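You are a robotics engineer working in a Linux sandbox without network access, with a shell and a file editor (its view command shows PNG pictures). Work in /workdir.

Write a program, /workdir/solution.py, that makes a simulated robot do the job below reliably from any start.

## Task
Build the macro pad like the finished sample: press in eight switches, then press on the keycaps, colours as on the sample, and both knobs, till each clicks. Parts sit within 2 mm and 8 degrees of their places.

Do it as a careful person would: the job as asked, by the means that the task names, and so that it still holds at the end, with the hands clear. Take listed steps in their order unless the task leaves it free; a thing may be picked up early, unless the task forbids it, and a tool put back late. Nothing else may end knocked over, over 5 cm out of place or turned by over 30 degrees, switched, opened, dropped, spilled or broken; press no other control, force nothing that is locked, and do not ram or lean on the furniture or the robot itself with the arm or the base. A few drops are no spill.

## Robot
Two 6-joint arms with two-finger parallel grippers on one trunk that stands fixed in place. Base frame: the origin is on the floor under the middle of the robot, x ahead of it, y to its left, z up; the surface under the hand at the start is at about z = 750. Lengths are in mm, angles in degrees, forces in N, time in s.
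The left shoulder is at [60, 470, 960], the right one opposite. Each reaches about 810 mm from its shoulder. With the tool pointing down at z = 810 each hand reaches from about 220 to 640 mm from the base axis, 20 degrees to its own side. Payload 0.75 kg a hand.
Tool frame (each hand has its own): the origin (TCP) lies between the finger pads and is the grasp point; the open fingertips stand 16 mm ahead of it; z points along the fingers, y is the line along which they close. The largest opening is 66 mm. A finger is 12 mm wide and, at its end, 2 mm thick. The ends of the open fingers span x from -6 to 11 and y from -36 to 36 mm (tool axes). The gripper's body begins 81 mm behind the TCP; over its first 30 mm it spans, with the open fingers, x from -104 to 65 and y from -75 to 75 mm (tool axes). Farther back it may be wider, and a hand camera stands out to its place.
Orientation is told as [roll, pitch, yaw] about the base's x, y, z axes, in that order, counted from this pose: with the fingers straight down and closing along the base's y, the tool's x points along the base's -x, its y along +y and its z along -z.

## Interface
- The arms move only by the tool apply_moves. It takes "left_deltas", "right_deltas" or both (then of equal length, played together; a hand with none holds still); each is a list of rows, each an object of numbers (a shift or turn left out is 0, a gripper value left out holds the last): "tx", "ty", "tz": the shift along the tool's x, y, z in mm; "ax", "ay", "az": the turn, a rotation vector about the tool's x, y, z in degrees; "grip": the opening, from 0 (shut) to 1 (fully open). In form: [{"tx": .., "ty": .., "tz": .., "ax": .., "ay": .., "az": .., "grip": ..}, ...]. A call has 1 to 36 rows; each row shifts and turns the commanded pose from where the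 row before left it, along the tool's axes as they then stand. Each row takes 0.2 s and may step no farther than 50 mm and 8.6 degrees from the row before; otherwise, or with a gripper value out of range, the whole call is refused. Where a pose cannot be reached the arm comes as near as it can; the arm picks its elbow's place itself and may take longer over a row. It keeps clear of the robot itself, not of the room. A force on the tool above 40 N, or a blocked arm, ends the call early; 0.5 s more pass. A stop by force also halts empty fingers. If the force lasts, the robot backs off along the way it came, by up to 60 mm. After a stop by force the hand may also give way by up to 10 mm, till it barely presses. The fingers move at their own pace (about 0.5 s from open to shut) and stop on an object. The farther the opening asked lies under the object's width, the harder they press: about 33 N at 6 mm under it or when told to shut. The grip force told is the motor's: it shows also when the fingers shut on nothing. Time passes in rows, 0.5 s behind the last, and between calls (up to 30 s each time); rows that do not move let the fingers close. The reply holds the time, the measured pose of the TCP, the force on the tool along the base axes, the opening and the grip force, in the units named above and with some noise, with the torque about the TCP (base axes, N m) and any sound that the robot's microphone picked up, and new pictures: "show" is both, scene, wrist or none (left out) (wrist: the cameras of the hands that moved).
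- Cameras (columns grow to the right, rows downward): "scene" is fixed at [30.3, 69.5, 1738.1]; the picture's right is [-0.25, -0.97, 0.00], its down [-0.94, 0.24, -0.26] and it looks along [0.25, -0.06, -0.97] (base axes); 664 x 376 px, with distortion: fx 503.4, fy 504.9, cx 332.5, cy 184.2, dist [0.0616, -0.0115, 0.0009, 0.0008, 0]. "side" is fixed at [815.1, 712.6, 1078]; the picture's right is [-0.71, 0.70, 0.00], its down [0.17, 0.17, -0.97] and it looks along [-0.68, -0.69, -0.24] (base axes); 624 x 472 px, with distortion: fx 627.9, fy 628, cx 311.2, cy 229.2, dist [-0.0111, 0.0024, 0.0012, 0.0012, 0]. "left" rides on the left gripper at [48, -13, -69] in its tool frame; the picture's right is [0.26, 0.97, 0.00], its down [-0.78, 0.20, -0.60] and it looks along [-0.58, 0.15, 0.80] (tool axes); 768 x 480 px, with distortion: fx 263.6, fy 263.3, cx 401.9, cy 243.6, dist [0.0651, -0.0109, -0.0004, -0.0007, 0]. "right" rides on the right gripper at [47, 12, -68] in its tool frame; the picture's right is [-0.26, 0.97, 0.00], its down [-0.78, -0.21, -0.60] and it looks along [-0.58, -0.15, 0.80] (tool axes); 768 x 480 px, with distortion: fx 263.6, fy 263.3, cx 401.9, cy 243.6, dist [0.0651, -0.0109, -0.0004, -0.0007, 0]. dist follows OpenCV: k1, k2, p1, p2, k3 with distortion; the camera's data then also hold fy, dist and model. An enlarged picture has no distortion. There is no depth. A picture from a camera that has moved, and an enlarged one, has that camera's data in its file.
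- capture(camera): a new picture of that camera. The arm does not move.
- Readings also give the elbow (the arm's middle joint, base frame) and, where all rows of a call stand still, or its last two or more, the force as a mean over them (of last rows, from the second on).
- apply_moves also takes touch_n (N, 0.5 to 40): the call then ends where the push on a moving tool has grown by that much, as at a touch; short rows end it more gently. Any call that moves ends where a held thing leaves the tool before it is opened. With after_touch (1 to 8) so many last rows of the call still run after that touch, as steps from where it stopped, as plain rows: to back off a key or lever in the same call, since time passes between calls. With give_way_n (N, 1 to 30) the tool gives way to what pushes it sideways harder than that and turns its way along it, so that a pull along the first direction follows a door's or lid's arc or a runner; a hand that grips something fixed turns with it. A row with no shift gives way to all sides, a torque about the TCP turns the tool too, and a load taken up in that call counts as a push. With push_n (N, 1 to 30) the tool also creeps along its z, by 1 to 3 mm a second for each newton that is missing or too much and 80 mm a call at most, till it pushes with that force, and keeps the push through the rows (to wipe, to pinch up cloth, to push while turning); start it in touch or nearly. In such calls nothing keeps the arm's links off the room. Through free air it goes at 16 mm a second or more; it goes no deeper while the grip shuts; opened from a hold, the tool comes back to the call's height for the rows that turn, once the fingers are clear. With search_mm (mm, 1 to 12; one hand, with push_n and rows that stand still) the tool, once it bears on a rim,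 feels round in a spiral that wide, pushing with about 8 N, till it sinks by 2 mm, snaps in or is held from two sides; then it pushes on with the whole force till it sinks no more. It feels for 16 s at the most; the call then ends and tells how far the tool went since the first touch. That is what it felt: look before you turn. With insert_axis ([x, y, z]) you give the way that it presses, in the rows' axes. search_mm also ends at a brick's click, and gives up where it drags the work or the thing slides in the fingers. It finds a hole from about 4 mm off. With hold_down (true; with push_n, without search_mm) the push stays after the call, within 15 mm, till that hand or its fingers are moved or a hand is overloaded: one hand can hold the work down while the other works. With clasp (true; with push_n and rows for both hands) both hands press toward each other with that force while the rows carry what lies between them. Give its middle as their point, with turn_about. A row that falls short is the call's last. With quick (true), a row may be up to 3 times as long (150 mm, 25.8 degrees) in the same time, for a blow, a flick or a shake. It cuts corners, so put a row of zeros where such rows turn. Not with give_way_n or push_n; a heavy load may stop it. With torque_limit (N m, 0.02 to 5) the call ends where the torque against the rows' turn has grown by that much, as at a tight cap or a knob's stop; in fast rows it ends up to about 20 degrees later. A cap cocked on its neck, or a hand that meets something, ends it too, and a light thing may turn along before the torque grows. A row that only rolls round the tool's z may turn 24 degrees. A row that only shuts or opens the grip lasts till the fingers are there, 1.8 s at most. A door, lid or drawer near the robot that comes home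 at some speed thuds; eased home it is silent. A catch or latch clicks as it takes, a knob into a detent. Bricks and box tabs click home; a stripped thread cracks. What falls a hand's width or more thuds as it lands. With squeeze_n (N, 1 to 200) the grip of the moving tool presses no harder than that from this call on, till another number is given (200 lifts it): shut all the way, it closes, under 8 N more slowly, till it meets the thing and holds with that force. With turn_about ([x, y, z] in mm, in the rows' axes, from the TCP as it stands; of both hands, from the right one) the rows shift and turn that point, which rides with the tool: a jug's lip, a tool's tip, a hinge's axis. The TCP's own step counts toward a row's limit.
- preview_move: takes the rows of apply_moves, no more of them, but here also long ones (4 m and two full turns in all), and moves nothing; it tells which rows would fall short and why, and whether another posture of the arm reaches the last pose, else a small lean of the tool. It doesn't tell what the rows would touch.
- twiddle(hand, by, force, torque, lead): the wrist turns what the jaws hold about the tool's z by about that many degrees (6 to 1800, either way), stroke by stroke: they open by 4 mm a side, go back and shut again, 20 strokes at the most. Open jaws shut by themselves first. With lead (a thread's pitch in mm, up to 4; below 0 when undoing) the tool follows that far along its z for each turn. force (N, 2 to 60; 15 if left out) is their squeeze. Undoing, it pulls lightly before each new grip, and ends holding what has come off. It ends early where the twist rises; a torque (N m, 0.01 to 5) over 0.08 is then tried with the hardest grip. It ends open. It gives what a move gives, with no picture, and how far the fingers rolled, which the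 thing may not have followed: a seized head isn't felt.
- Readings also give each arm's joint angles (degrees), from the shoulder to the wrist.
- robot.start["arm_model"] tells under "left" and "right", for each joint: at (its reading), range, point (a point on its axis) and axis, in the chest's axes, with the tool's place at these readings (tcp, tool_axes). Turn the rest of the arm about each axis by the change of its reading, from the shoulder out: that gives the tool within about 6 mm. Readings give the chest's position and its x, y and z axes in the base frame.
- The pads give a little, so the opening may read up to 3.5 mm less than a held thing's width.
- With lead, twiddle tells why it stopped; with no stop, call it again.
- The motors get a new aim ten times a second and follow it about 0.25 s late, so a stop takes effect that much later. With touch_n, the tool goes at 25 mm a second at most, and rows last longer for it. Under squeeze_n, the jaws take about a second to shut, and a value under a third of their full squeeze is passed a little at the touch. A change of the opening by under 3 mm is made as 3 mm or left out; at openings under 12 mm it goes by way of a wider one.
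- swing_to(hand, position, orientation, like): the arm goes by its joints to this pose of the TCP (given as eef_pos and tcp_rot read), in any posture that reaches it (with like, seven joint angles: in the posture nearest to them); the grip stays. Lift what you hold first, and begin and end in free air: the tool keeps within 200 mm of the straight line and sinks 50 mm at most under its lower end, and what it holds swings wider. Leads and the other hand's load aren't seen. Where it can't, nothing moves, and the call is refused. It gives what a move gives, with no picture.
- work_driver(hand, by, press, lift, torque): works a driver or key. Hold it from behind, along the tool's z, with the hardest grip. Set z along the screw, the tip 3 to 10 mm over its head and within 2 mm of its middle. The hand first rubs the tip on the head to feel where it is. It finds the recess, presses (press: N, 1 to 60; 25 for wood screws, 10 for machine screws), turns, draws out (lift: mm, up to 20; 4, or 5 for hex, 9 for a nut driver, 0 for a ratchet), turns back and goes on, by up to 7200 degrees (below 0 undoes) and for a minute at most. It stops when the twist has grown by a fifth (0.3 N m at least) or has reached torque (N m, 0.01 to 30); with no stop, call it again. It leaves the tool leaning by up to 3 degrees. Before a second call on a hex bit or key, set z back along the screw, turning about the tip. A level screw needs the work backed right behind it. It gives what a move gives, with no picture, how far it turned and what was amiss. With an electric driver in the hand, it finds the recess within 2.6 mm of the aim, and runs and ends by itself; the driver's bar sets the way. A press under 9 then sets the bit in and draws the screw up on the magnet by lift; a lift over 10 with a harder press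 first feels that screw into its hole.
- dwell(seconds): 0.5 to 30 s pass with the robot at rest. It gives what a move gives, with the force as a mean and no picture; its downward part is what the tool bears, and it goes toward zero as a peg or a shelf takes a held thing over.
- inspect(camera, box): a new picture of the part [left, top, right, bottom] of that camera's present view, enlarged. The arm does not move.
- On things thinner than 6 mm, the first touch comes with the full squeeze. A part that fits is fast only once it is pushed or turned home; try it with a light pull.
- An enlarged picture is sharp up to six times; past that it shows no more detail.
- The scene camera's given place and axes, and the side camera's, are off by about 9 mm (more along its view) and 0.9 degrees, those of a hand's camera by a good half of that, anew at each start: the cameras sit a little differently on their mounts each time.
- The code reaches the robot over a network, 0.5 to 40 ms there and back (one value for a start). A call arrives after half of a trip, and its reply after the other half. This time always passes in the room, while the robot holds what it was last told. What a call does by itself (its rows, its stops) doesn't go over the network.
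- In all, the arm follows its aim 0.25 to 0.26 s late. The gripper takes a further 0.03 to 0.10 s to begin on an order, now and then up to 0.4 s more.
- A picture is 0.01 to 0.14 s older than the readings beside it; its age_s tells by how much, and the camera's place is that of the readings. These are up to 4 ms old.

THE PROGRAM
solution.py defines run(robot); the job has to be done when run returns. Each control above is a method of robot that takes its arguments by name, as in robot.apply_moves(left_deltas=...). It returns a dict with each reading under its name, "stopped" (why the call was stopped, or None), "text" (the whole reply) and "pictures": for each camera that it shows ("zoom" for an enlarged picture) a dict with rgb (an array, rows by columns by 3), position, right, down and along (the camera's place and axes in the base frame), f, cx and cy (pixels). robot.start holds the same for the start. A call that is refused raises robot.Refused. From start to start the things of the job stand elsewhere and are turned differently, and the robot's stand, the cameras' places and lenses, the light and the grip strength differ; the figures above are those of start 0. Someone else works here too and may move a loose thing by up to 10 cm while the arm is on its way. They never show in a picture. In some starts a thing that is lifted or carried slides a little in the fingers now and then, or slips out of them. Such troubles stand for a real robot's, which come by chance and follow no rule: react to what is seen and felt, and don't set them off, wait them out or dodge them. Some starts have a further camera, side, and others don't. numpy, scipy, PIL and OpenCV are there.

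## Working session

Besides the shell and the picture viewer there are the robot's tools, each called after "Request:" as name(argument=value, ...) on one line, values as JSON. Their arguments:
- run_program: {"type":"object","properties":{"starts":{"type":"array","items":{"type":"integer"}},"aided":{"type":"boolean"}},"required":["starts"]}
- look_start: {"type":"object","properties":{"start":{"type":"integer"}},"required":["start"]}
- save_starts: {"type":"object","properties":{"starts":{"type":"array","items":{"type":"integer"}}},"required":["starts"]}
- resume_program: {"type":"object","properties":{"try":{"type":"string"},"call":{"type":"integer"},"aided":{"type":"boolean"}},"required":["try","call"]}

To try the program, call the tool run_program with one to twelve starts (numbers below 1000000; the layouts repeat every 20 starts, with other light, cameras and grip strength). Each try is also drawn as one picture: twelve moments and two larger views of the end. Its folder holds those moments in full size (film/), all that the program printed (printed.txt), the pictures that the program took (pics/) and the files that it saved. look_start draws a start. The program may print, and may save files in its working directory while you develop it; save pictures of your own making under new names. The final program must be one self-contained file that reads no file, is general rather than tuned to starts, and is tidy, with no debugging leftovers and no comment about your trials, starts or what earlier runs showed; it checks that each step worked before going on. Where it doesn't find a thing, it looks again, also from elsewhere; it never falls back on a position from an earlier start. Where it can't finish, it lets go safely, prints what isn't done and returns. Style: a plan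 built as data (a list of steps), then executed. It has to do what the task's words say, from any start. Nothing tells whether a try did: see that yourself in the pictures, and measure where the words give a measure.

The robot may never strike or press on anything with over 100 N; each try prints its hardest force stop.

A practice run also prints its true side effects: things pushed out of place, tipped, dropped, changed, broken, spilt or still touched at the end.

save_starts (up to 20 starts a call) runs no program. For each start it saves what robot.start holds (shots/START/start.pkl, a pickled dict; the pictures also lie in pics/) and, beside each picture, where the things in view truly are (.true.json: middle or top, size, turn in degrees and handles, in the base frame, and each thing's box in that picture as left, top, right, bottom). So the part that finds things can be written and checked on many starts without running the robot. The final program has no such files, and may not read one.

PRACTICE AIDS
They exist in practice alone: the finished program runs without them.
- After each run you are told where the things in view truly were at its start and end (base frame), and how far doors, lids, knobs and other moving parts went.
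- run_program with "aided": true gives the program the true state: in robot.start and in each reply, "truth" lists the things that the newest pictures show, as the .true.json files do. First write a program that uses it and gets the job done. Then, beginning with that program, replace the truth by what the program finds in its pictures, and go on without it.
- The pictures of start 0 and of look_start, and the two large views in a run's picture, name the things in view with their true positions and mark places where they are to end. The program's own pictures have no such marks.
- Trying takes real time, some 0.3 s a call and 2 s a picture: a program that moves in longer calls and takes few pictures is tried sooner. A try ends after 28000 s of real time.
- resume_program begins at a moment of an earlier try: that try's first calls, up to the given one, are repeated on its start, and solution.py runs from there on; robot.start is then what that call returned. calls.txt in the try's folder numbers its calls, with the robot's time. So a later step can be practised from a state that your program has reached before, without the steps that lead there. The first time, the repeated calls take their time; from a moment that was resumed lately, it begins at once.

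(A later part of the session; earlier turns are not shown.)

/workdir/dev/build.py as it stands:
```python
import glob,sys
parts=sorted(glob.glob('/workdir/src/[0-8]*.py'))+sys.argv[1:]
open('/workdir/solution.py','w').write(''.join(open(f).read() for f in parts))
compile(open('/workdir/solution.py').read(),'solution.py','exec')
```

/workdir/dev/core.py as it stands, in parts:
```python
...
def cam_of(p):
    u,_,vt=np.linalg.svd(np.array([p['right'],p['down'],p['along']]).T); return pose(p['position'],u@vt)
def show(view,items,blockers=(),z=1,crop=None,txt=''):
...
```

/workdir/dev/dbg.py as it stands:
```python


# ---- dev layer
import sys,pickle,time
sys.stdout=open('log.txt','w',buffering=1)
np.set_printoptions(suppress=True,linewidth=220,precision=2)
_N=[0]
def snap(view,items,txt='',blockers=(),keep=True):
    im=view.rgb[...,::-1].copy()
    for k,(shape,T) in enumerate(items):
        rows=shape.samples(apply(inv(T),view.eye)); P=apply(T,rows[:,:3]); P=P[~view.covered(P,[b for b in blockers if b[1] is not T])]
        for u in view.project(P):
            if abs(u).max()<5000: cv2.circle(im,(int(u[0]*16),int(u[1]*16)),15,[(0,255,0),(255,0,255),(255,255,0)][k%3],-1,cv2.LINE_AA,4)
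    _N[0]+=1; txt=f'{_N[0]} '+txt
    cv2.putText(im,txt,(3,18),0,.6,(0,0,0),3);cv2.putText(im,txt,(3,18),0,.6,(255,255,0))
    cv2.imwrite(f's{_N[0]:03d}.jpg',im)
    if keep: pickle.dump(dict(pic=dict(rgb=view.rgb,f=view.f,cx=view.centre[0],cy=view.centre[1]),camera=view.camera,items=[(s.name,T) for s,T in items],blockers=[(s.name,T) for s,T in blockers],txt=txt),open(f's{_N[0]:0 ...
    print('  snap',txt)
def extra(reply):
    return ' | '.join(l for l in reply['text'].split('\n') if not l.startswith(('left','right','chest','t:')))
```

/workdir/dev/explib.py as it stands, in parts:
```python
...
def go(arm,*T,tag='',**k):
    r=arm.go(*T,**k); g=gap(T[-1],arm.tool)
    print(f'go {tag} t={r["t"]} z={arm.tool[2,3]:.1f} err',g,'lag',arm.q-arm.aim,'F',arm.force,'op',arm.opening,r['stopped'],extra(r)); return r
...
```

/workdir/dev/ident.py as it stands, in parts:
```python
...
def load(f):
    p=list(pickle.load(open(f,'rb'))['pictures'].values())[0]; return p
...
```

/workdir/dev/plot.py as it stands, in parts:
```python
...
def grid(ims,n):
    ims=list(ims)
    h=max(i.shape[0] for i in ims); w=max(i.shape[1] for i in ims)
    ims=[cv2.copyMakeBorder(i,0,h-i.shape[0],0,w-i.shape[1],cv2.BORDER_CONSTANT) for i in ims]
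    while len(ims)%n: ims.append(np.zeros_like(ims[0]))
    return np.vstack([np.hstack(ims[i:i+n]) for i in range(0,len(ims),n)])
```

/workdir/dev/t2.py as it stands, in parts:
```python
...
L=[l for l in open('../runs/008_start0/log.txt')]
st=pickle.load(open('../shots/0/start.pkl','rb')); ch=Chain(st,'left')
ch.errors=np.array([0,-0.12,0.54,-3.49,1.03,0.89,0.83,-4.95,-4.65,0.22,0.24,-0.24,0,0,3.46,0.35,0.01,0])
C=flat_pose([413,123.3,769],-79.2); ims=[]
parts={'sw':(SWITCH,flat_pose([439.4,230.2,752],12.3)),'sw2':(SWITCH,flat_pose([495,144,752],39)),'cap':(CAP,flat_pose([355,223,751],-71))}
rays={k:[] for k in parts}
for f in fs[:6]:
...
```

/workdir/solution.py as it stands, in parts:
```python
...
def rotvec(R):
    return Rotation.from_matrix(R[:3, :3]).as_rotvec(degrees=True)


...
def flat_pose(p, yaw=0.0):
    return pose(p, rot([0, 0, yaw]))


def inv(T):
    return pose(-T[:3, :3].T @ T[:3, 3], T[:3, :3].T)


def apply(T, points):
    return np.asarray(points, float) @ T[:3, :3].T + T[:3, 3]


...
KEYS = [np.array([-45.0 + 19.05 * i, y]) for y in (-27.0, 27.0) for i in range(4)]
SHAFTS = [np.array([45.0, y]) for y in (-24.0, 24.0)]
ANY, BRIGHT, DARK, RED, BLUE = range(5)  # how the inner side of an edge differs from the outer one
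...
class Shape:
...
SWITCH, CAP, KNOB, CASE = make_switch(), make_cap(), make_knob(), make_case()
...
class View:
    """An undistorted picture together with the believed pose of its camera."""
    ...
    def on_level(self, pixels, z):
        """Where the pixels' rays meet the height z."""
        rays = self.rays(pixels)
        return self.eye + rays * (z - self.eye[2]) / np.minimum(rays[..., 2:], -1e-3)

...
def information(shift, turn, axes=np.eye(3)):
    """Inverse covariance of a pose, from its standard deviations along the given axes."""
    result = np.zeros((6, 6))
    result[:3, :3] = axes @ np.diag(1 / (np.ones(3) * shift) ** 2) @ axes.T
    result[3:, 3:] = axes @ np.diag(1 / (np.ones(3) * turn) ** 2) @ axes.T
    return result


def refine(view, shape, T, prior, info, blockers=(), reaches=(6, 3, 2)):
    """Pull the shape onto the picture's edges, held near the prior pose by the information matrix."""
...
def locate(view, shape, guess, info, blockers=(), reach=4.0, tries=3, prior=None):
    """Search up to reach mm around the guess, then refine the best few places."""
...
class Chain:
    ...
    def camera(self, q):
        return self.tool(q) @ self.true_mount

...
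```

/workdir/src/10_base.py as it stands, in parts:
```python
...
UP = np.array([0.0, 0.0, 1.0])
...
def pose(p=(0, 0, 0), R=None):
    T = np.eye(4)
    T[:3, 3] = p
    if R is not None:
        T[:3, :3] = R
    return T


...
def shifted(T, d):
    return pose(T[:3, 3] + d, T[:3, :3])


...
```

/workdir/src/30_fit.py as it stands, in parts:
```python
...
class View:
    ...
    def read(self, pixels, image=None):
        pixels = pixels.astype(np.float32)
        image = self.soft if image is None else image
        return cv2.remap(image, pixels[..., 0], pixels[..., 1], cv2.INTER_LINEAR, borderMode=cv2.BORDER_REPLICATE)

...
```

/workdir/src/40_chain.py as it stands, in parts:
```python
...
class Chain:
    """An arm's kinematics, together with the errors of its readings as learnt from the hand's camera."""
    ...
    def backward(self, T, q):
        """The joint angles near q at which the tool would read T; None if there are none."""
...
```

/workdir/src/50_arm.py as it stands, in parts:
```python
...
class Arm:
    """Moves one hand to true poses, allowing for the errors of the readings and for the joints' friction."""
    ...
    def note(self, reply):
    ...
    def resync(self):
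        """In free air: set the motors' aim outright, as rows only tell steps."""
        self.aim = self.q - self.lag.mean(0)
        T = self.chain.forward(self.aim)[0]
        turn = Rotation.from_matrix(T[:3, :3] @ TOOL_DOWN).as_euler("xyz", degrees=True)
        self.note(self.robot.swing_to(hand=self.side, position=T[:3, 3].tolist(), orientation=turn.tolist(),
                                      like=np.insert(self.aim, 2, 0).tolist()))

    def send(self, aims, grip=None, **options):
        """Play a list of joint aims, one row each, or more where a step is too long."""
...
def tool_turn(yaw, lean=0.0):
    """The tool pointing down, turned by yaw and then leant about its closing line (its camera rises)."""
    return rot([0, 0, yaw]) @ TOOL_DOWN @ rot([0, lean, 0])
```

```bash
cd /workdir; for s in 0 7; do cut -c1-200 runs/011_start$s/log.txt | grep -v "^go" | cut -c16-; done
```

```text
J 1 a mean [-1.24  0.03  0.1 ] sd [0.5  0.11 0.12] lag -0.24 sd 0.052 [-0.75 -1.44 -1.4  -1.   -2.14 -0.49 -0.98 -1.74]
J 1 b mean [-1.63  0.34  1.36] sd [0.37 0.35 0.66] lag -0.27 sd 0.040 [-1.07 -1.22 -1.74 -1.52 -1.67 -2.09 -1.36 -2.34]
J 1 c mean [-2.84  0.46  1.49] sd [0.46 0.3  0.95] lag -0.41 sd 0.050 [-3.3  -3.22 -3.16 -2.85 -2.56 -2.64 -3.19 -1.83]
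J 1 d mean [-2.76  0.38  1.41] sd [0.45 0.33 0.81] lag -0.39 sd 0.047 [-2.48 -2.17 -3.54 -2.8  -3.09 -2.59 -3.1  -2.33]
J 1 e mean [-2.44  0.26  1.31] sd [0.3  0.25 0.88] lag -0.36 sd 0.032 [-3.25 -2.63 -2.61 -2.3  -2.21 -1.7  -2.27 -2.52]
J 3 a mean [-0.76 -0.39  1.85] sd [0.67 0.29 1.02] lag -0.47 sd 0.164 [ 0.57 -0.67 -1.85 -0.15 -1.32 -0.61 -0.19 -1.84]
J 3 b mean [-0.52 -0.27  2.64] sd [0.5  0.3  1.19] lag -0.57 sd 0.215 [-1.57 -0.12 -0.77 -0.23 -0.01 -0.48  0.3  -1.32]
J 3 c mean [-0.61 -0.25  3.98] sd [0.46 0.18 1.34] lag -0.84 sd 0.196 [-0.53  0.37 -0.89 -0.97 -0.59 -1.08 -0.8  -0.37]
J 3 d mean [ 0.01 -0.22  2.86] sd [0.94 0.27 1.75] lag -0.62 sd 0.333 [ 0.3  -1.12  1.14  1.07  0.01  0.3  -1.53 -0.11]
J 3 e mean [-0.01 -0.01  2.72] sd [0.75 0.19 1.36] lag -0.60 sd 0.271 [ 0.26  0.27  0.62 -0.65 -0.94 -0.86  1.18  0.06]
J 5 a mean [-0.15 -0.26  3.29] sd [0.6  0.23 0.69] lag 0.30 sd 0.159 [ 0.18 -1.22 -0.33 -0.69 -0.14  0.61 -0.19  0.57]
J 5 c mean [ 0.19 -0.07  3.51] sd [0.8  0.19 1.29] lag 0.35 sd 0.153 [ 0.69  0.11  0.37 -0.08  0.62 -0.91 -0.88  1.56]
J 5 d mean [ 1.01 -0.04  3.97] sd [0.54 0.22 1.67] lag 0.54 sd 0.177 [ 0.46  1.27  1.55  1.28  1.4   0.69 -0.07  1.53]
J 4 a mean [-0.77 -0.74  7.32] sd [0.42 1.   3.18] lag -0.58 sd 0.118 [-1.07 -1.07 -1.07 -0.84 -0.76 -1.07 -0.47  0.16]
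J 4 c mean [-0.5  -0.53  0.79] sd [0.33 1.71 6.65] lag -0.50 sd 0.113 [-0.5  -0.84 -0.85  0.15 -0.31 -0.76 -0.5  -0.4 ]
J 4 d mean [-0.64 -0.85  0.27] sd [0.49 1.36 6.45] lag -0.53 sd 0.170 [-1.08 -1.48 -0.64 -0.43 -0.47 -0.95 -0.31  0.22]
v1 mean [ 0.17 -0.45 -0.06] sd [0.51 0.56 1.23] [-0.54  1.04 -0.14  0.71  0.32  0.52 -0.61  0.1 ]
v2 mean [-0.06 -0.07 -0.36] sd [0.32 0.34 0.83] [-0.28 -0.05  0.52  0.13 -0.59 -0.18 -0.18  0.18]
v3 mean [-1.02 -0.43 -4.19] sd [0.75 0.77 1.01] [-1.6  -1.7  -0.26  0.34 -1.2  -1.89 -0.5  -1.31]
v4 mean [ 0.2  -0.12 -0.58] sd [0.62 0.46 0.85] [-0.19  0.89  0.36  0.58  0.26  0.5  -1.19  0.4 ]
 J 1 a mean [-0.2   0.07  0.22] sd [0.64 0.26 0.1 ] lag -0.07 sd 0.111 [-0.67 -1.19 -1.04  0.4   0.12  0.22  0.01  0.53]
 J 1 b mean [-1.09  0.3   0.22] sd [0.65 0.15 0.16] lag -0.24 sd 0.115 [-0.32 -0.5  -0.27 -0.69 -1.4  -1.99 -1.73 -1.84]
 J 1 c mean [-1.6   0.18  0.13] sd [0.4  0.15 0.16] lag -0.34 sd 0.059 [-1.34 -0.85 -2.   -1.71 -1.26 -1.73 -1.96 -1.92]
 J 1 d mean [-1.56  0.15  0.18] sd [0.46 0.12 0.11] lag -0.33 sd 0.092 [-1.42 -1.12 -1.75 -1.48 -2.45 -1.93 -1.36 -1.  ]
 J 1 e mean [-2.03  0.17  0.19] sd [0.16 0.16 0.16] lag -0.40 sd 0.042 [-1.07 -2.19 -2.15 -2.33 -2.38 -1.87 -2.08 -2.19]
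 J 3 a mean [ 0.94 -0.5  -1.18] sd [0.71 0.31 0.72] lag -0.37 sd 0.171 [ 0.19  1.69  0.99  1.01  2.19  1.2   0.25 -0.02]
 J 3 b mean [ 0.59 -0.66 -1.05] sd [0.71 0.32 0.82] lag -0.39 sd 0.158 [ 0.39 -0.33  1.31  1.36 -0.16  0.07  1.45  0.62]
 J 3 c mean [ 1.11 -0.18 -1.28] sd [0.29 0.39 0.38] lag -0.35 sd 0.044 [0.77 0.91 1.43 0.71 1.58 1.09 1.37 1.05]
 J 3 d mean [ 0.24 -0.33 -0.28] sd [0.71 0.19 0.45] lag -0.57 sd 0.123 [-0.49  0.33 -0.19  0.59  1.83 -0.66  0.2   0.33]
 J 3 e mean [ 0.89 -0.15 -1.05] sd [0.24 0.24 0.35] lag -0.40 sd 0.052 [0.81 1.14 0.72 0.97 1.24 0.71 0.52 1.02]
 J 5 a mean [0.49 0.01 0.26] sd [0.4  0.21 0.14] lag 0.01 sd 0.134 [ 1.44 -0.1   0.43  0.14  0.73 -0.23  0.62  0.91]
 J 5 c mean [-0.44 -0.09  0.24] sd [0.36 0.18 0.07] lag -0.32 sd 0.133 [-0.63 -0.99 -0.14 -0.19 -0.36  0.14 -0.8  -0.52]
 J 5 d mean [ 0.18 -0.13  0.17] sd [0.57 0.22 0.14] lag -0.12 sd 0.166 [ 0.82  0.76 -0.77  0.51 -0.53 -0.32  0.62  0.38]
 J 4 a mean [-0.27  0.36  0.46] sd [0.69 0.3  0.24] lag -0.41 sd 0.231 [-0.38  0.74 -0.46 -1.44  0.25  0.31 -0.81 -0.36]
 J 4 c mean [-0.63  0.67  0.43] sd [0.27 0.3  0.21] lag -0.61 sd 0.131 [-1.04 -0.28 -0.51 -0.61 -0.78 -0.21 -0.55 -1.07]
 J 4 d mean [-0.4   0.34  0.35] sd [0.37 0.4  0.16] lag -0.52 sd 0.158 [-0.63 -0.   -0.24 -0.15 -0.22 -0.8  -1.05 -0.09]
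 v1 mean [ 1.63 -0.12 -1.58] sd [0.81 0.6  0.74] [1.44 1.59 0.85 1.56 2.31 2.9  2.06 0.34]
 v2 mean [ 1.66 -0.23 -1.55] sd [0.5  0.44 0.51] [2.27 1.6  2.24 0.67 1.68 2.17 1.4  1.26]
 v3 mean [ 3.06  0.03 -2.54] sd [0.36 0.4  0.52] [2.82 3.14 2.93 2.98 2.55 3.76 2.94 3.39]
 v4 mean [ 2.61 -0.66 -2.76] sd [0.26 0.97 0.31] [2.2  2.87 2.2  2.45 2.7  3.06 2.7  2.67]
J 1 a mean [-0.56  0.12  0.11] sd [0.2  0.06 0.03] lag -0.16 sd 0.021 [-0.19 -0.7  -0.48 -0.44 -0.8  -0.78 -0.84 -0.29]
J 1 b mean [0.06 0.11 0.24] sd [0.32 0.1  0.09] lag -0.09 sd 0.035 [-0.51  0.21 -0.39 -0.13  0.53  0.59 -0.01  0.22]
J 1 c mean [ 0.75  0.09 -0.35] sd [0.31 0.22 0.66] lag -0.04 sd 0.055 [-0.26  0.28  0.88  1.08  1.3   0.92  0.71  1.12]
J 1 d mean [ 0.43  0.35 -0.35] sd [0.42 0.34 0.33] lag -0.09 sd 0.066 [0.07 0.02 0.84 0.35 0.05 0.09 1.02 0.98]
J 1 e mean [ 0.9   0.34 -0.06] sd [0.39 0.44 0.62] lag -0.03 sd 0.062 [0.9  1.36 0.66 0.9  0.13 1.   1.31 0.95]
J 3 a mean [ 1.    0.03 -1.72] sd [0.49 0.25 1.03] lag 0.23 sd 0.109 [-0.14  1.46  0.17  1.68  1.47  0.83  1.5   1.05]
J 3 b mean [ 1.47  0.06 -2.4 ] sd [0.73 0.27 0.78] lag 0.40 sd 0.161 [0.98 2.3  2.8  1.76 0.89 1.4  0.62 1.03]
J 3 c mean [ 0.98  0.17 -1.77] sd [0.54 0.13 0.7 ] lag 0.25 sd 0.126 [0.75 1.82 1.4  0.09 0.77 0.71 1.49 0.83]
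J 3 d mean [ 1.02  0.12 -1.87] sd [0.94 0.21 1.36] lag 0.26 sd 0.271 [ 1.26  0.95 -0.4  -0.45  1.92  1.6   1.57  1.73]
J 3 e mean [ 0.21  0.06 -0.6 ] sd [0.6  0.12 1.02] lag 0.05 sd 0.172 [-0.72 -0.18  0.73  1.55 -0.46  0.19  0.22  0.32]
J 5 a mean [-1.12 -0.09  0.22] sd [0.54 0.29 0.59] lag -0.58 sd 0.154 [-1.66 -0.54 -1.53 -0.87 -1.89 -0.18 -0.99 -1.26]
J 5 c mean [-0.33  0.12  0.3 ] sd [0.46 0.22 0.34] lag -0.30 sd 0.169 [ 0.26 -0.13 -1.36 -0.13 -0.73 -0.53  0.07 -0.08]
J 5 d mean [-0.88  0.12  0.28] sd [0.39 0.27 0.08] lag -0.50 sd 0.152 [-0.04 -0.97 -0.25 -1.21 -1.51 -1.36 -0.95 -0.75]
J 4 a mean [-0.04  0.14  0.1 ] sd [0.33 0.13 0.05] lag -0.29 sd 0.118 [ 0.14 -0.5  -0.41 -0.    0.55 -0.06 -0.18  0.13]
J 4 c mean [0.12 0.19 0.04] sd [0.32 0.12 0.22] lag -0.20 sd 0.109 [ 0.01 -0.21  0.13  0.01 -0.06 -0.13  0.48  0.74]
J 4 d mean [ 0.11  0.1  -0.15] sd [0.41 0.44 0.27] lag -0.20 sd 0.171 [-0.05  0.68 -0.55  0.05  0.   -0.2   0.27  0.63]
v1 mean [-0.97  0.55 -3.15] sd [0.36 0.71 0.79] [-1.25 -0.65 -0.35 -0.92 -0.89 -1.61 -1.18 -0.89]
v2 mean [-1.08 -0.14 -2.83] sd [0.36 0.71 0.47] [-0.92 -1.33 -1.39 -0.51 -1.23 -1.6  -0.96 -0.74]
v3 mean [-1.56  0.25 -4.41] sd [0.62 0.51 1.04] [-2.16 -1.85 -2.24 -1.64 -1.41 -1.05 -0.22 -1.88]
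v4 mean [-1.18  0.02 -2.78] sd [0.26 0.75 0.25] [-1.67 -1.3  -0.77 -1.33 -1.51 -0.91 -1.05 -0.87]
 J 1 a mean [-0.5   0.09  0.12] sd [0.39 0.22 0.13] lag -0.17 sd 0.064 [-0.67 -0.44 -0.44 -0.98 -1.03 -0.08 -0.5   0.13]
 J 1 b mean [0.1  0.14 0.14] sd [0.19 0.19 0.06] lag -0.08 sd 0.027 [ 0.38  0.07 -0.37  0.15  0.2   0.03  0.14  0.22]
 J 1 c mean [0.17 0.07 0.07] sd [0.16 0.07 0.09] lag -0.07 sd 0.023 [ 0.    0.31  0.38  0.2   0.01  0.08  0.39 -0.01]
 J 1 d mean [0.17 0.1  0.09] sd [0.26 0.06 0.06] lag -0.07 sd 0.041 [ 0.7   0.53  0.16  0.44 -0.04 -0.09 -0.08 -0.22]
 J 1 e mean [0.09 0.03 0.01] sd [0.28 0.2  0.08] lag -0.09 sd 0.036 [-0.07  0.19  0.39  0.36 -0.3   0.21  0.27 -0.35]
 J 3 a mean [ 1.93  0.04 -1.52] sd [0.68 0.18 0.54] lag 0.16 sd 0.098 [1.19 1.18 3.17 1.15 2.12 1.91 2.07 2.66]
 J 3 b mean [ 1.46 -0.04 -1.19] sd [0.69 0.14 0.49] lag 0.10 sd 0.109 [1.97 1.24 1.95 1.08 0.63 0.76 1.29 2.76]
 J 3 c mean [ 2.12  0.21 -1.4 ] sd [0.4  0.2  0.24] lag 0.14 sd 0.075 [1.98 2.9  1.58 2.45 1.96 1.88 2.27 1.98]
 J 3 d mean [ 1.73  0.04 -1.12] sd [0.63 0.26 0.57] lag 0.08 sd 0.136 [1.77 2.16 2.06 1.52 1.81 0.44 1.56 2.56]
 J 3 e mean [ 1.98  0.14 -1.56] sd [0.42 0.17 0.31] lag 0.17 sd 0.071 [1.52 1.58 1.66 2.74 2.29 1.56 2.23 2.26]
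 J 5 a mean [-0.92 -0.09 -0.01] sd [0.54 0.27 0.27] lag -0.59 sd 0.232 [-1.23 -0.24 -1.53 -0.55 -1.49 -0.09 -1.04 -1.16]
 J 5 c mean [-0.97 -0.24 -0.15] sd [0.39 0.43 0.25] lag -0.69 sd 0.105 [-1.63 -1.49 -0.79 -0.4  -0.83 -1.4  -0.43 -0.81]
 J 5 d mean [-1.73  0.04 -0.07] sd [0.34 0.24 0.26] lag -0.88 sd 0.078 [-0.76 -1.58 -2.43 -1.9  -1.47 -2.15 -1.51 -2.03]
 J 4 a mean [ 0.01  0.31 -0.25] sd [0.26 0.36 0.24] lag -0.31 sd 0.107 [ 0.55 -0.28 -0.14  0.18  0.3  -0.52  0.12 -0.13]
 J 4 c mean [-0.02  0.31 -0.16] sd [0.66 0.23 0.15] lag -0.32 sd 0.226 [-0.04 -0.53 -0.02  0.94 -0.72 -0.14 -0.66  0.97]
 J 4 d mean [-0.41  0.26 -0.14] sd [0.42 0.32 0.29] lag -0.47 sd 0.150 [-0.62  0.09 -0.45 -0.87 -0.15 -0.27  0.08 -1.09]
 v1 mean [-1.58 -0.2  -1.34] sd [0.32 0.36 0.28] [-1.18 -1.87 -1.2  -1.7  -2.21 -1.62 -1.27 -1.57]
 v2 mean [-1.9  -0.51 -1.91] sd [0.28 0.61 0.21] [-1.76 -1.79 -1.94 -2.3  -1.86 -1.72 -2.35 -1.5 ]
 v3 mean [-1.5  -0.29 -2.49] sd [0.27 0.45 0.48] [-1.42 -1.67 -1.95 -1.19 -1.62 -1.61 -1.37 -1.14]
 v4 mean [-1.33 -0.48 -2.57] sd [0.47 0.47 0.32] [-1.41 -0.53 -1.76 -1.65 -1.26 -1.25 -0.83 -1.93]
```

```bash
cd /workdir; sed -n '8,14p' runs/011_start0/calls.txt | cut -c1-700; sed -n '100,130p' runs/011_start0/calls.txt | cut -c1-100; grep "^go" runs/011_start0/log.txt runs/011_start7/log.txt| cut -c1-200
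```

```text
8 12.7 s apply_moves
9 14.0 s apply_moves
10 15.4 s apply_moves
11 16.7 s apply_moves
12 18.0 s apply_moves
13 19.4 s apply_moves
14 21.1 s apply_moves
100 134.6 s apply_moves
101 135.8 s apply_moves
102 136.7 s apply_moves
103 137.6 s apply_moves
104 138.5 s apply_moves
105 139.5 s apply_moves
106 140.5 s apply_moves
107 141.6 s apply_moves
108 142.6 s apply_moves
109 143.5 s apply_moves
110 144.8 s apply_moves
111 146.1 s apply_moves
112 147.5 s apply_moves
113 148.8 s apply_moves
114 150.2 s apply_moves
115 151.5 s apply_moves
116 152.9 s apply_moves
117 154.3 s apply_moves
118 155.4 s apply_moves
119 156.6 s apply_moves
120 157.7 s apply_moves
121 158.8 s apply_moves
122 159.9 s apply_moves
123 161.1 s apply_moves
124 162.2 s apply_moves
125 163.3 s apply_moves
126 164.2 s apply_moves
127 165.2 s apply_moves
128 166.2 s apply_moves
129 167.3 s apply_moves
130 168.2 s apply_moves
runs/011_start0/log.txt:go  t=3.7 z=1005.5 err [-0.5 -0.2  5.5  0.5 -1.1  0.3] lag [ 0.3   1.6  -0.18 -0.09  0.23  0.1 ] F [6.7 4.6 3. ] op 66.1 None 
runs/011_start0/log.txt:go  t=7.2 z=858.5 err [ 0.6  0.6 -1.5  0.   0.2 -0.1] lag [ 0.11  0.36 -0.34 -0.15  0.43  0.05] F [ 1.  -2.3  3.3] op 66.1 None 
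runs/011_start0/log.txt:go  t=8.7 z=858.3 err [ 1.1  1.7 -1.7  0.2 -0.2 -0. ] lag [-0.21  0.31  0.   -0.04  0.09 -0.13] F [-0.2  0.6  2.8] op 66.1 None 
runs/011_start0/log.txt:go  t=222.9 z=862.6 err [ 1.  -1.1  2.6  0.2 -0.1 -0.2] lag [ 0.24  0.29 -0.68 -0.35  0.86  0.27] F [ 2.  -1.   3.9] op 66.1 None 
runs/011_start0/log.txt:go  t=224.4 z=860.4 err [ 0.3 -0.5  0.4  0.   0.1 -0.2] lag [ 0.13  0.38 -0.72 -0.2   0.87  0.06] F [-0.5 -0.8  2.9] op 66.1 None 
runs/011_start7/log.txt:go  t=2.6 z=1004.8 err [-0.5 -0.5  4.8  0.3 -1.   0.1] lag [ 0.34  1.72 -0.17  0.05  0.28  0.38] F [7.  5.1 2.5] op 65.9 None 
runs/011_start7/log.txt:go  t=6.2 z=856.5 err [-0.9  0.6 -3.5 -0.   0.5  0.1] lag [ 0.14  0.42 -0.05  0.07  0.29  0.23] F [1.2 0.1 3.7] op 65.9 None 
runs/011_start7/log.txt:go  t=7.7 z=859.0 err [ 0.3  0.5 -1.   0.1 -0.2 -0.1] lag [-0.08  0.31  0.14  0.03  0.03 -0.12] F [ 2.1 -2.5  2.3] op 65.9 None 
runs/011_start7/log.txt:go  t=218.4 z=858.7 err [-1.5  1.2 -1.3  0.   0.1 -0.2] lag [-0.1   0.2   0.37  0.02 -0.18 -0.36] F [0.9 1.6 3.4] op 65.9 None 
runs/011_start7/log.txt:go  t=219.7 z=860.3 err [ 2.  -1.2  0.3  0.1  0.   0.1] lag [-0.03  0.59 -0.4   0.01  0.25 -0.18] F [ 1.3 -1.8  3.3] op 65.9 None 
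```

```bash
cd /workdir; cat > dev/exp5.py <<'E'
def run(robot):
    L,Rr=Arm(robot,'left'),Arm(robot,'right'); L.resync(); Rr.resync()
    go(Rr,pose([330,-330,1000],tool_turn(0)))
    G=pose([440,90,860],tool_turn(-90)); go(L,shifted(G,UP*30),G); q=L.q.copy()
    def std(tag):
        o=[]
        for i in range(3):
            L.send([q-2*s*np.array([1,2,1,1,1,1]) for s in (1,1,.7,.4,.1,0)]); o.append(L.q-L.aim)
        print(tag,np.mean(o,0),np.std(o,0))
    std('first'); L.resync(); std('synced')
    for name,row in (('tx.04',{'tx':.04}),('tx.004',{'tx':.004}),('ax.04',{'ax':.04}),('ax.004',{'ax':.004})):
        for i in range(2): L.note(robot.apply_moves(left_deltas=[row]*36))
        std(name); L.resync(); std('synced')
    for i in range(30): L.note(robot.apply_moves(left_deltas=[{'tx':0}]))
    std('zeros'); L.resync(); std('synced')
    for i in range(30): L.send([q-s*np.array([.7,0,0,0,0,0]) for s in (1,1,.5,0)])
    std('J1'); L.resync(); std('synced')
    for i in range(30): L.send([q-s*np.array([0,0,0,1.5,0,0]) for s in (1,.4,0)])
    std('J4'); L.resync(); std('synced')
E
python3 dev/build.py dev/dbg.py dev/explib.py dev/exp5.py
```

```text
(no output)
```

Request:
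run_program(starts=[0])

```text
start 0: the program ran to its end; ended at 263 s after 158 calls; force stops 0; side effects: none; picture: runs/012_start0/film.png
truly, at the start (base frame, mm): macro pad case middle [411.0, 113.0, 765.0], turned -81.0 degrees; key switch middle [257.0, 90.0, 758.0], turned 14.0 degrees; red blank keycap middle [359.0, -159.0, 755.0], turned 97.0 degrees; key switch middle [248.0, 283.0, 758.0], turned -62.0 degrees; white blank keycap middle [293.0, -94.0, 760.0], turned -177.0 degrees; key switch middle [467.0, 324.0, 758.0], turned 106.0 degrees; teal blank keycap middle [286.0, -225.0, 755.0], turned 29.0 degrees; key switch middle [494.0, 133.0, 758.0], turned 38.0 degrees; yellow blank keycap middle [290.0, 239.0, 755.0], turned 11.0 degrees; key switch middle [441.0, 219.0, 758.0], turned 11.0 degrees; teal blank keycap middle [260.0, 46.0, 755.0], turned 174.0 degrees; key switch middle [310.0, 357.0, 758.0], turned 115.0 degrees; yellow blank keycap middle [351.0, -203.0, 755.0], turned -147.0 degrees; key switch middle [256.0, 432.0, 758.0], turned 20.0 degrees; white blank keycap middle [357.0, 214.0, 755.0], turned -72.0 degrees; key switch middle [226.0, 379.0, 758.0], turned 21.0 degrees
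truly, at the end (base frame, mm): macro pad case middle [411.0, 113.0, 765.0], turned -81.0 degrees; key switch middle [257.0, 90.0, 758.0], turned 14.0 degrees; red blank keycap middle [359.0, -159.0, 755.0], turned 97.0 degrees; key switch middle [248.0, 283.0, 758.0], turned -62.0 degrees; white blank keycap middle [293.0, -94.0, 760.0], turned -177.0 degrees; key switch middle [467.0, 324.0, 758.0], turned 106.0 degrees; teal blank keycap middle [286.0, -225.0, 755.0], turned 29.0 degrees; key switch middle [494.0, 133.0, 758.0], turned 38.0 degrees; yellow blank keycap middle [290.0, 239.0, 755.0], turned 11.0 degrees; key switch middle [441.0, 219.0, 758.0], turned 11.0 degrees; teal blank keycap middle [260.0, 46.0, 755.0], turned 174.0 degrees; key switch middle [310.0, 357.0, 758.0], turned 115.0 degrees; yellow blank keycap middle [351.0, -203.0, 755.0], turned -147.0 degrees; key switch middle [256.0, 432.0, 758.0], turned 20.0 degrees; white blank keycap middle [357.0, 214.0, 755.0], turned -72.0 degrees; key switch middle [226.0, 379.0, 758.0], turned 21.0 degrees
```

```bash
cd /workdir; cut -c1-200 runs/012_start0/log.txt
```

```text
go  t=3.6 z=1005.3 err [-0.6   0.    5.3   0.6  -1.    0.21] lag [ 0.25  1.63 -0.18 -0.15  0.23  0.13] F [6.7 4.6 3. ] op 66.1 None 
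go  t=7.2 z=859.0 err [ 0.5  0.4 -1.  -0.1  0.2  0.2] lag [ 0.1   0.29 -0.31 -0.07  0.39  0.33] F [ 1.8 -3.   3.5] op 66.1 None 
first [-0.2   0.21  0.08 -0.1  -0.19 -0.07] [0.02 0.1  0.23 0.09 0.11 0.08]
synced [-0.13  0.34 -0.25 -0.27 -0.12 -0.06] [0.03 0.18 0.31 0.07 0.19 0.25]
tx.04 [-0.2   0.32 -0.04 -0.22 -0.02 -0.  ] [0.03 0.14 0.09 0.   0.21 0.1 ]
synced [-0.18  0.53 -0.45 -0.15  0.15 -0.08] [0.01 0.08 0.12 0.1  0.16 0.12]
tx.004 [-0.23  0.32 -0.14 -0.27 -0.2  -0.23] [0.04 0.27 0.46 0.07 0.24 0.08]
synced [-0.24  0.32 -0.04 -0.17 -0.21 -0.39] [0.02 0.1  0.16 0.04 0.16 0.03]
ax.04 [-1.01  1.98 -3.05  1.85  3.45 -1.62] [0.11 0.17 0.23 0.09 0.27 0.14]
synced [-0.12  0.19 -0.01 -0.17 -0.15  0.09] [0.03 0.12 0.14 0.09 0.14 0.05]
ax.004 [-0.2   0.51 -0.39 -0.22  0.18 -0.11] [0.1  0.16 0.2  0.06 0.26 0.16]
synced [-0.14  0.25  0.19 -0.24 -0.24 -0.01] [0.05 0.29 0.62 0.03 0.38 0.11]
zeros [-0.16  0.11  0.18 -0.27 -0.31 -0.16] [0.05 0.17 0.27 0.09 0.07 0.05]
synced [-0.25  0.36 -0.27 -0.17 -0.07 -0.24] [0.03 0.12 0.15 0.15 0.14 0.07]
J1 [-0.41  0.11  0.3  -0.25 -0.41 -0.38] [0.04 0.02 0.07 0.09 0.11 0.16]
synced [-0.12  0.33  0.07 -0.32 -0.14  0.  ] [0.03 0.24 0.09 0.03 0.18 0.11]
J4 [-0.62 -0.17  0.81 -0.27 -0.47 -0.52] [0.07 0.19 0.28 0.03 0.13 0.11]
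synced [-0.18  0.35  0.03 -0.2  -0.28 -0.23] [0.08 0.11 0.24 0.07 0.16 0.13]
```

```bash
cd /workdir/dev; cat > t6.py <<'E'
from core import *
ims=[]; R={}
for run,n in (('004','sample0'),('004','sample1'),('004','sample2'),('005','sample0'),('005','sample1')):
    r=pickle.load(open(f'../runs/{run}_start0/{n}.pkl','rb')); p=r['pictures']['zoom']; v=View(p,cam_of(p))
    tool=v.camera@inv(pose([47.5,12.6,-68.5],np.array([[-.26,.97,0],[-.78,-.21,-.6],[-.58,-.15,.8]]).T))
    best=None
    B=Shape('s',CASE.solids[:1],CASE.creases[(CASE.creases[:,6]!=DARK)&(CASE.creases[:,2]<1)])
    for y in (-100,-95,-90,-85):
        g=flat_pose([386,-45,768],y)
        b=[(CAP,g@pose([*k,6])) for k in KEYS]
        f=locate(v,B,g,information([15,15,8],[4,4,5]),b,reach=30,tries=6)
        b=[(CAP,f.pose@pose([*k,6])) for k in KEYS]
        f=refine(v,B,f.pose,f.pose,information(15,5),b)
        if best is None or f.score>best.score: best=f
    C=best.pose; print(n,best.score,C[:3,3],rotvec(C)); it=[(B,C)]
    for sh,pts,z in ((CAP,KEYS,6),(KNOB,SHAFTS,3)):
        for k in pts:
            b=[(CAP,C@pose([*o,6])) for o in KEYS if o is not k]
            try: f=locate(v,sh,C@pose([*k,z]),information([.1,.1,3],.1,C[:3,:3]),b,reach=2.5,tries=5)
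            except Lost: continue
            if f.score>.4: print('    ',sh.name,round(f.score,2),apply(inv(C),f.pose[:3,3])-[*k,0]); it.append((sh,f.pose))
    ims.append(show(v,it,z=.6))
cv2.imwrite('o.png',grid(ims,3))
E
python3 t6.py; grep -i knob ../runs/005_start0/solution.py
```

```text
sample0 0.21540985332013646 [410.81 -53.83 788.38] [ -4.62   1.28 -89.74]
sample1 0.31593460907231163 [387.93 -65.71 779.46] [  1.77   0.05 -84.98]
sample2 0.3196246435099662 [385.09 -21.94 747.78] [ -2.02   0.25 -88.69]
sample0 0.21755722181145146 [401.75 -43.37 778.14] [ -0.93  -0.67 -88.12]
sample1 0.3666032731408536 [389.51 -51.43 766.33] [ -1.9   -3.03 -89.18]
     cap 0.42 [ 0.09 -0.    9.68]
    for name,w,yaw in (('cap',[292,234,755],11),('knob',[247,165,757],0)):
```

View /workdir/dev/o.png

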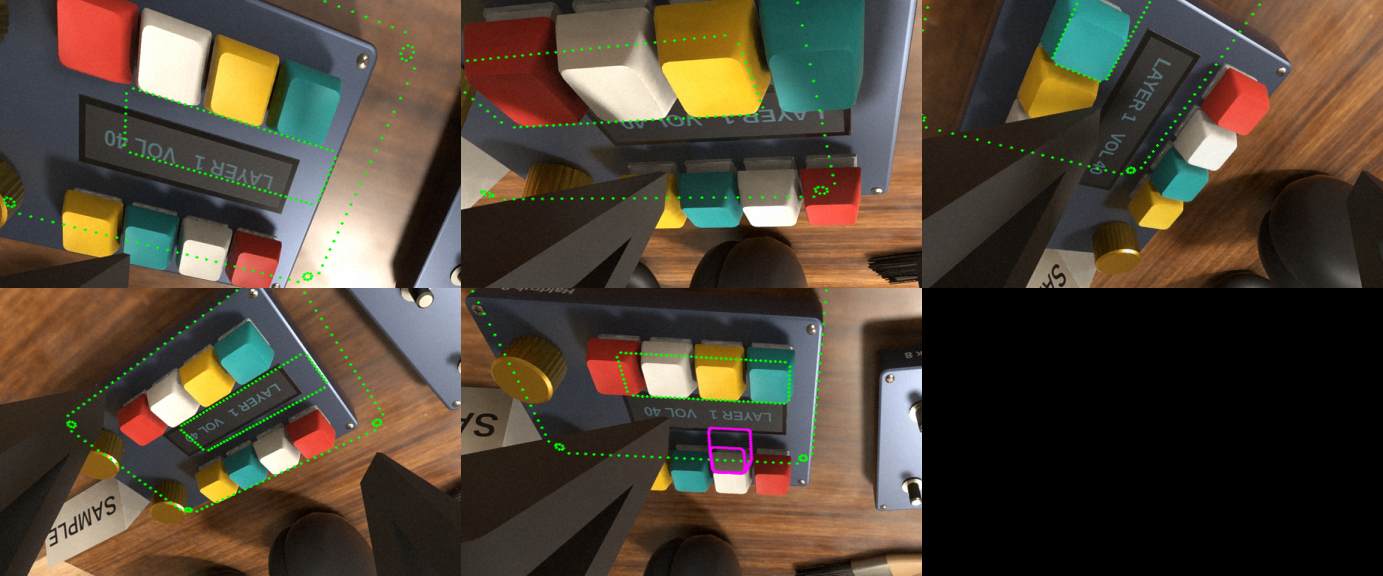

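```bash
cd /workdir/dev; sed -i 's/\[386,-45,768\]/[422,-48,768]/' t6.py; python3 t6.py
```

```text
sample0 0.44420739217614386 [424.7  -62.58 769.06] [ -7.64   2.5  -89.77]
sample1 0.2401188059645011 [432.52 -44.76 777.7 ] [ -0.82  -4.78 -90.69]
sample2 0.24302894775356768 [416.18 -73.68 781.87] [ -0.76   1.54 -86.6 ]
sample0 0.2716903889473602 [406.7  -60.15 765.72] [  3.27  -1.37 -85.81]
     cap 0.54 [-0.1   0.09  8.62]
sample1 0.3509227591976851 [404.67 -74.45 746.55] [ -1.08  -0.41 -87.68]
```

```bash
cd /workdir/dev; python3 - <<'E'
from core import *
p=pickle.load(open('../runs/005_start0/sample1.pkl','rb'))['pictures']['zoom']; v=View(p,cam_of(p))
for u in [(29,37.5),(584,69),(570,322),(552,186),(541,241)]: print(v.on_level(u,768))
E
cat ../runs/005_start0/solution.py | tail -25
```

```text
[ 367.61 -117.92  768.  ]
[362.06   7.53 768.  ]
[442.31   9.71 768.  ]
[393.55   1.82 768.  ]
[411.74  -0.38 768.  ]
    Rr.go([330,-330,1000],rpy([0,0,0]))
    def zoom(name,box):
        r=robot.inspect(camera='left',box=box); keep(r,name)
    def zat(name,w,z):
        c=L.r['pictures']['left']; d=np.array(w)-c['position']
        u=c['cx']+c['f']*(d@c['right'])/(d@c['along']); v=c['cy']+c['f']*(d@c['down'])/(d@c['along'])
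        a,b=384/z,240/z
        u=min(max(u,a),768-a); v=min(max(v,b),480-b)
        zoom(name,[u-a,v-b,u+a,v+b])
    L.go([400,113,880],rpy([0,0,0]))
    for g in (1,0.6,0.45,0.25,0):
        L.go(L.cp,grip=g,still=3,show='wrist'); keep(L.r,f'fing{g}w'); zoom(f'fing{g}',[274,130,530,290])
    L.go(L.cp,grip=1)
    for name,w,yaw in (('cap',[292,234,755],11),('knob',[247,165,757],0)):
        L.go([w[0],w[1],860],rpy([0,0,yaw]))
        L.go([w[0],w[1],800],rpy([0,0,yaw]),step=15,still=2,show='wrist'); zat(name+'0',w,5)
        L.go([w[0],w[1],810],rpy([0,0,yaw+40]),step=15,still=2,show='wrist'); zat(name+'1',w,5)
        L.go([w[0]-20,w[1],810],rpy([0,0,yaw+40]),step=15,still=2,show='wrist'); zat(name+'2',w,5)
        L.go([w[0]-20,w[1],815],rpy([0,-15,yaw-10]),step=15,still=2,show='wrist'); zat(name+'3',w,5)
        L.go([w[0],w[1],860],rpy([0,0,yaw]))
    L.go([330,50,900],rpy([0,0,0]))
    L.go([350,10,860],rpy([0,-12,-50]),still=2,show='wrist'); zat('sample0',[410,-45,775],2.6)
    L.go([350,10,860],rpy([0,-12,-10]),still=2,show='wrist'); zat('sample1',[410,-45,775],2.6)
    L.go([330,50,900],rpy([0,0,0]))
    sys.stdout.flush()
```

```bash
cd /workdir/dev; python3 - <<'E'
s=open('t6.py').read()
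s=s.replace("(('004','sample0'),('004','sample1'),('004','sample2'),('005','sample0'),('005','sample1'))","(('005','sample1'),('005','sample0'),('004','sample0'),('004','sample1'),('004','sample2'))")
s=s.replace("    tool=v","""    st=pickle.load(open('../shots/0/start.pkl','rb')); ch=Chain(st,'left')
    ch.errors=np.array([0,-0.09,0.67,-3.4,1.07,1.06,0.78,-5.06,-4.5,0.16,0.25,-0.26,0,0,1.65,0.29,-0.14,0])
    q=ch.backward(cam_of(p)@inv(ch.mount),ch.at); v=View(p,ch.camera(q))
    if n=='sample1' and run=='005': P=v.on_level([(29,37.5),(584,69),(570,322)],767.5); print(P); c0=(P[0]+P[2])/2
    tool=v""").replace("[422,-48,768]","c0").replace("information([15,15,8],[4,4,5]),b,reach=30","information([15,15,2],[.5,.5,5]),b,reach=8").replace("(-100,-95,-90,-85)","(-92,-90,-88,-86,-84)")
open('t6.py','w').write(s)
E
python3 t6.py
```

```text
[[367.59 -95.04 767.5 ]
 [364.45  24.32 767.5 ]
 [447.14  27.23 767.5 ]]
sample1 0.5280439255899796 [407.01 -34.4  767.72] [  0.5    0.18 -88.44]
     cap 0.65 [-0.12  0.06  5.44]
     cap 0.79 [-0.23  0.09  5.46]
     cap 0.75 [-0.2   0.08  5.48]
     cap 0.74 [-0.18  0.12  5.46]
     cap 0.67 [-0.03  0.02  5.25]
     cap 0.83 [-0.05 -0.    5.34]
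     cap 0.77 [-0.04  0.    5.43]
     knob 0.71 [-0.08  0.08  1.91]
sample0 0.4855680265877136 [406.97 -34.75 767.34] [  0.67   0.54 -88.2 ]
     cap 0.69 [-0.47  0.34  5.1 ]
     cap 0.56 [-0.28  0.29  5.18]
     cap 0.66 [-0.24  0.28  5.1 ]
     cap 0.75 [-0.16  0.22  5.23]
     cap 0.74 [-0.25  0.13  5.14]
     cap 0.77 [-0.22  0.12  5.23]
     cap 0.77 [-0.15  0.1   5.37]
     cap 0.81 [-0.11  0.09  5.48]
     knob 0.47 [-0.   -0.01  1.77]
     knob 0.67 [0.01 0.   1.98]
sample0 0.3245551640475007 [404.44 -41.04 771.52] [ -0.95  -0.85 -88.29]
sample1 0.5940229578592552 [406.41 -34.64 768.  ] [  0.14   0.02 -88.77]
     cap 0.54 [-0.13  0.02  5.21]
     cap 0.59 [-0.14  0.01  5.3 ]
     cap 0.62 [-0.13 -0.03  5.33]
     cap 0.62 [-0.04  0.02  5.29]
     cap 0.67 [-0.09  0.02  5.15]
     cap 0.71 [-0.06 -0.01  5.28]
     cap 0.75 [-0.06  0.    5.29]
     knob 0.88 [-0.03  0.04  2.75]
sample2 0.49630726276700016 [406.79 -35.12 767.47] [  0.16   0.62 -88.47]
     cap 0.69 [-0.28  0.32  4.53]
     cap 0.76 [-0.26  0.14  5.11]
     cap 0.74 [-0.18  0.11  5.23]
     cap 0.75 [-0.11  0.08  5.39]
     cap 0.77 [-0.06  0.06  5.49]
     knob 0.66 [ 0.04 -0.04  2.03]
```

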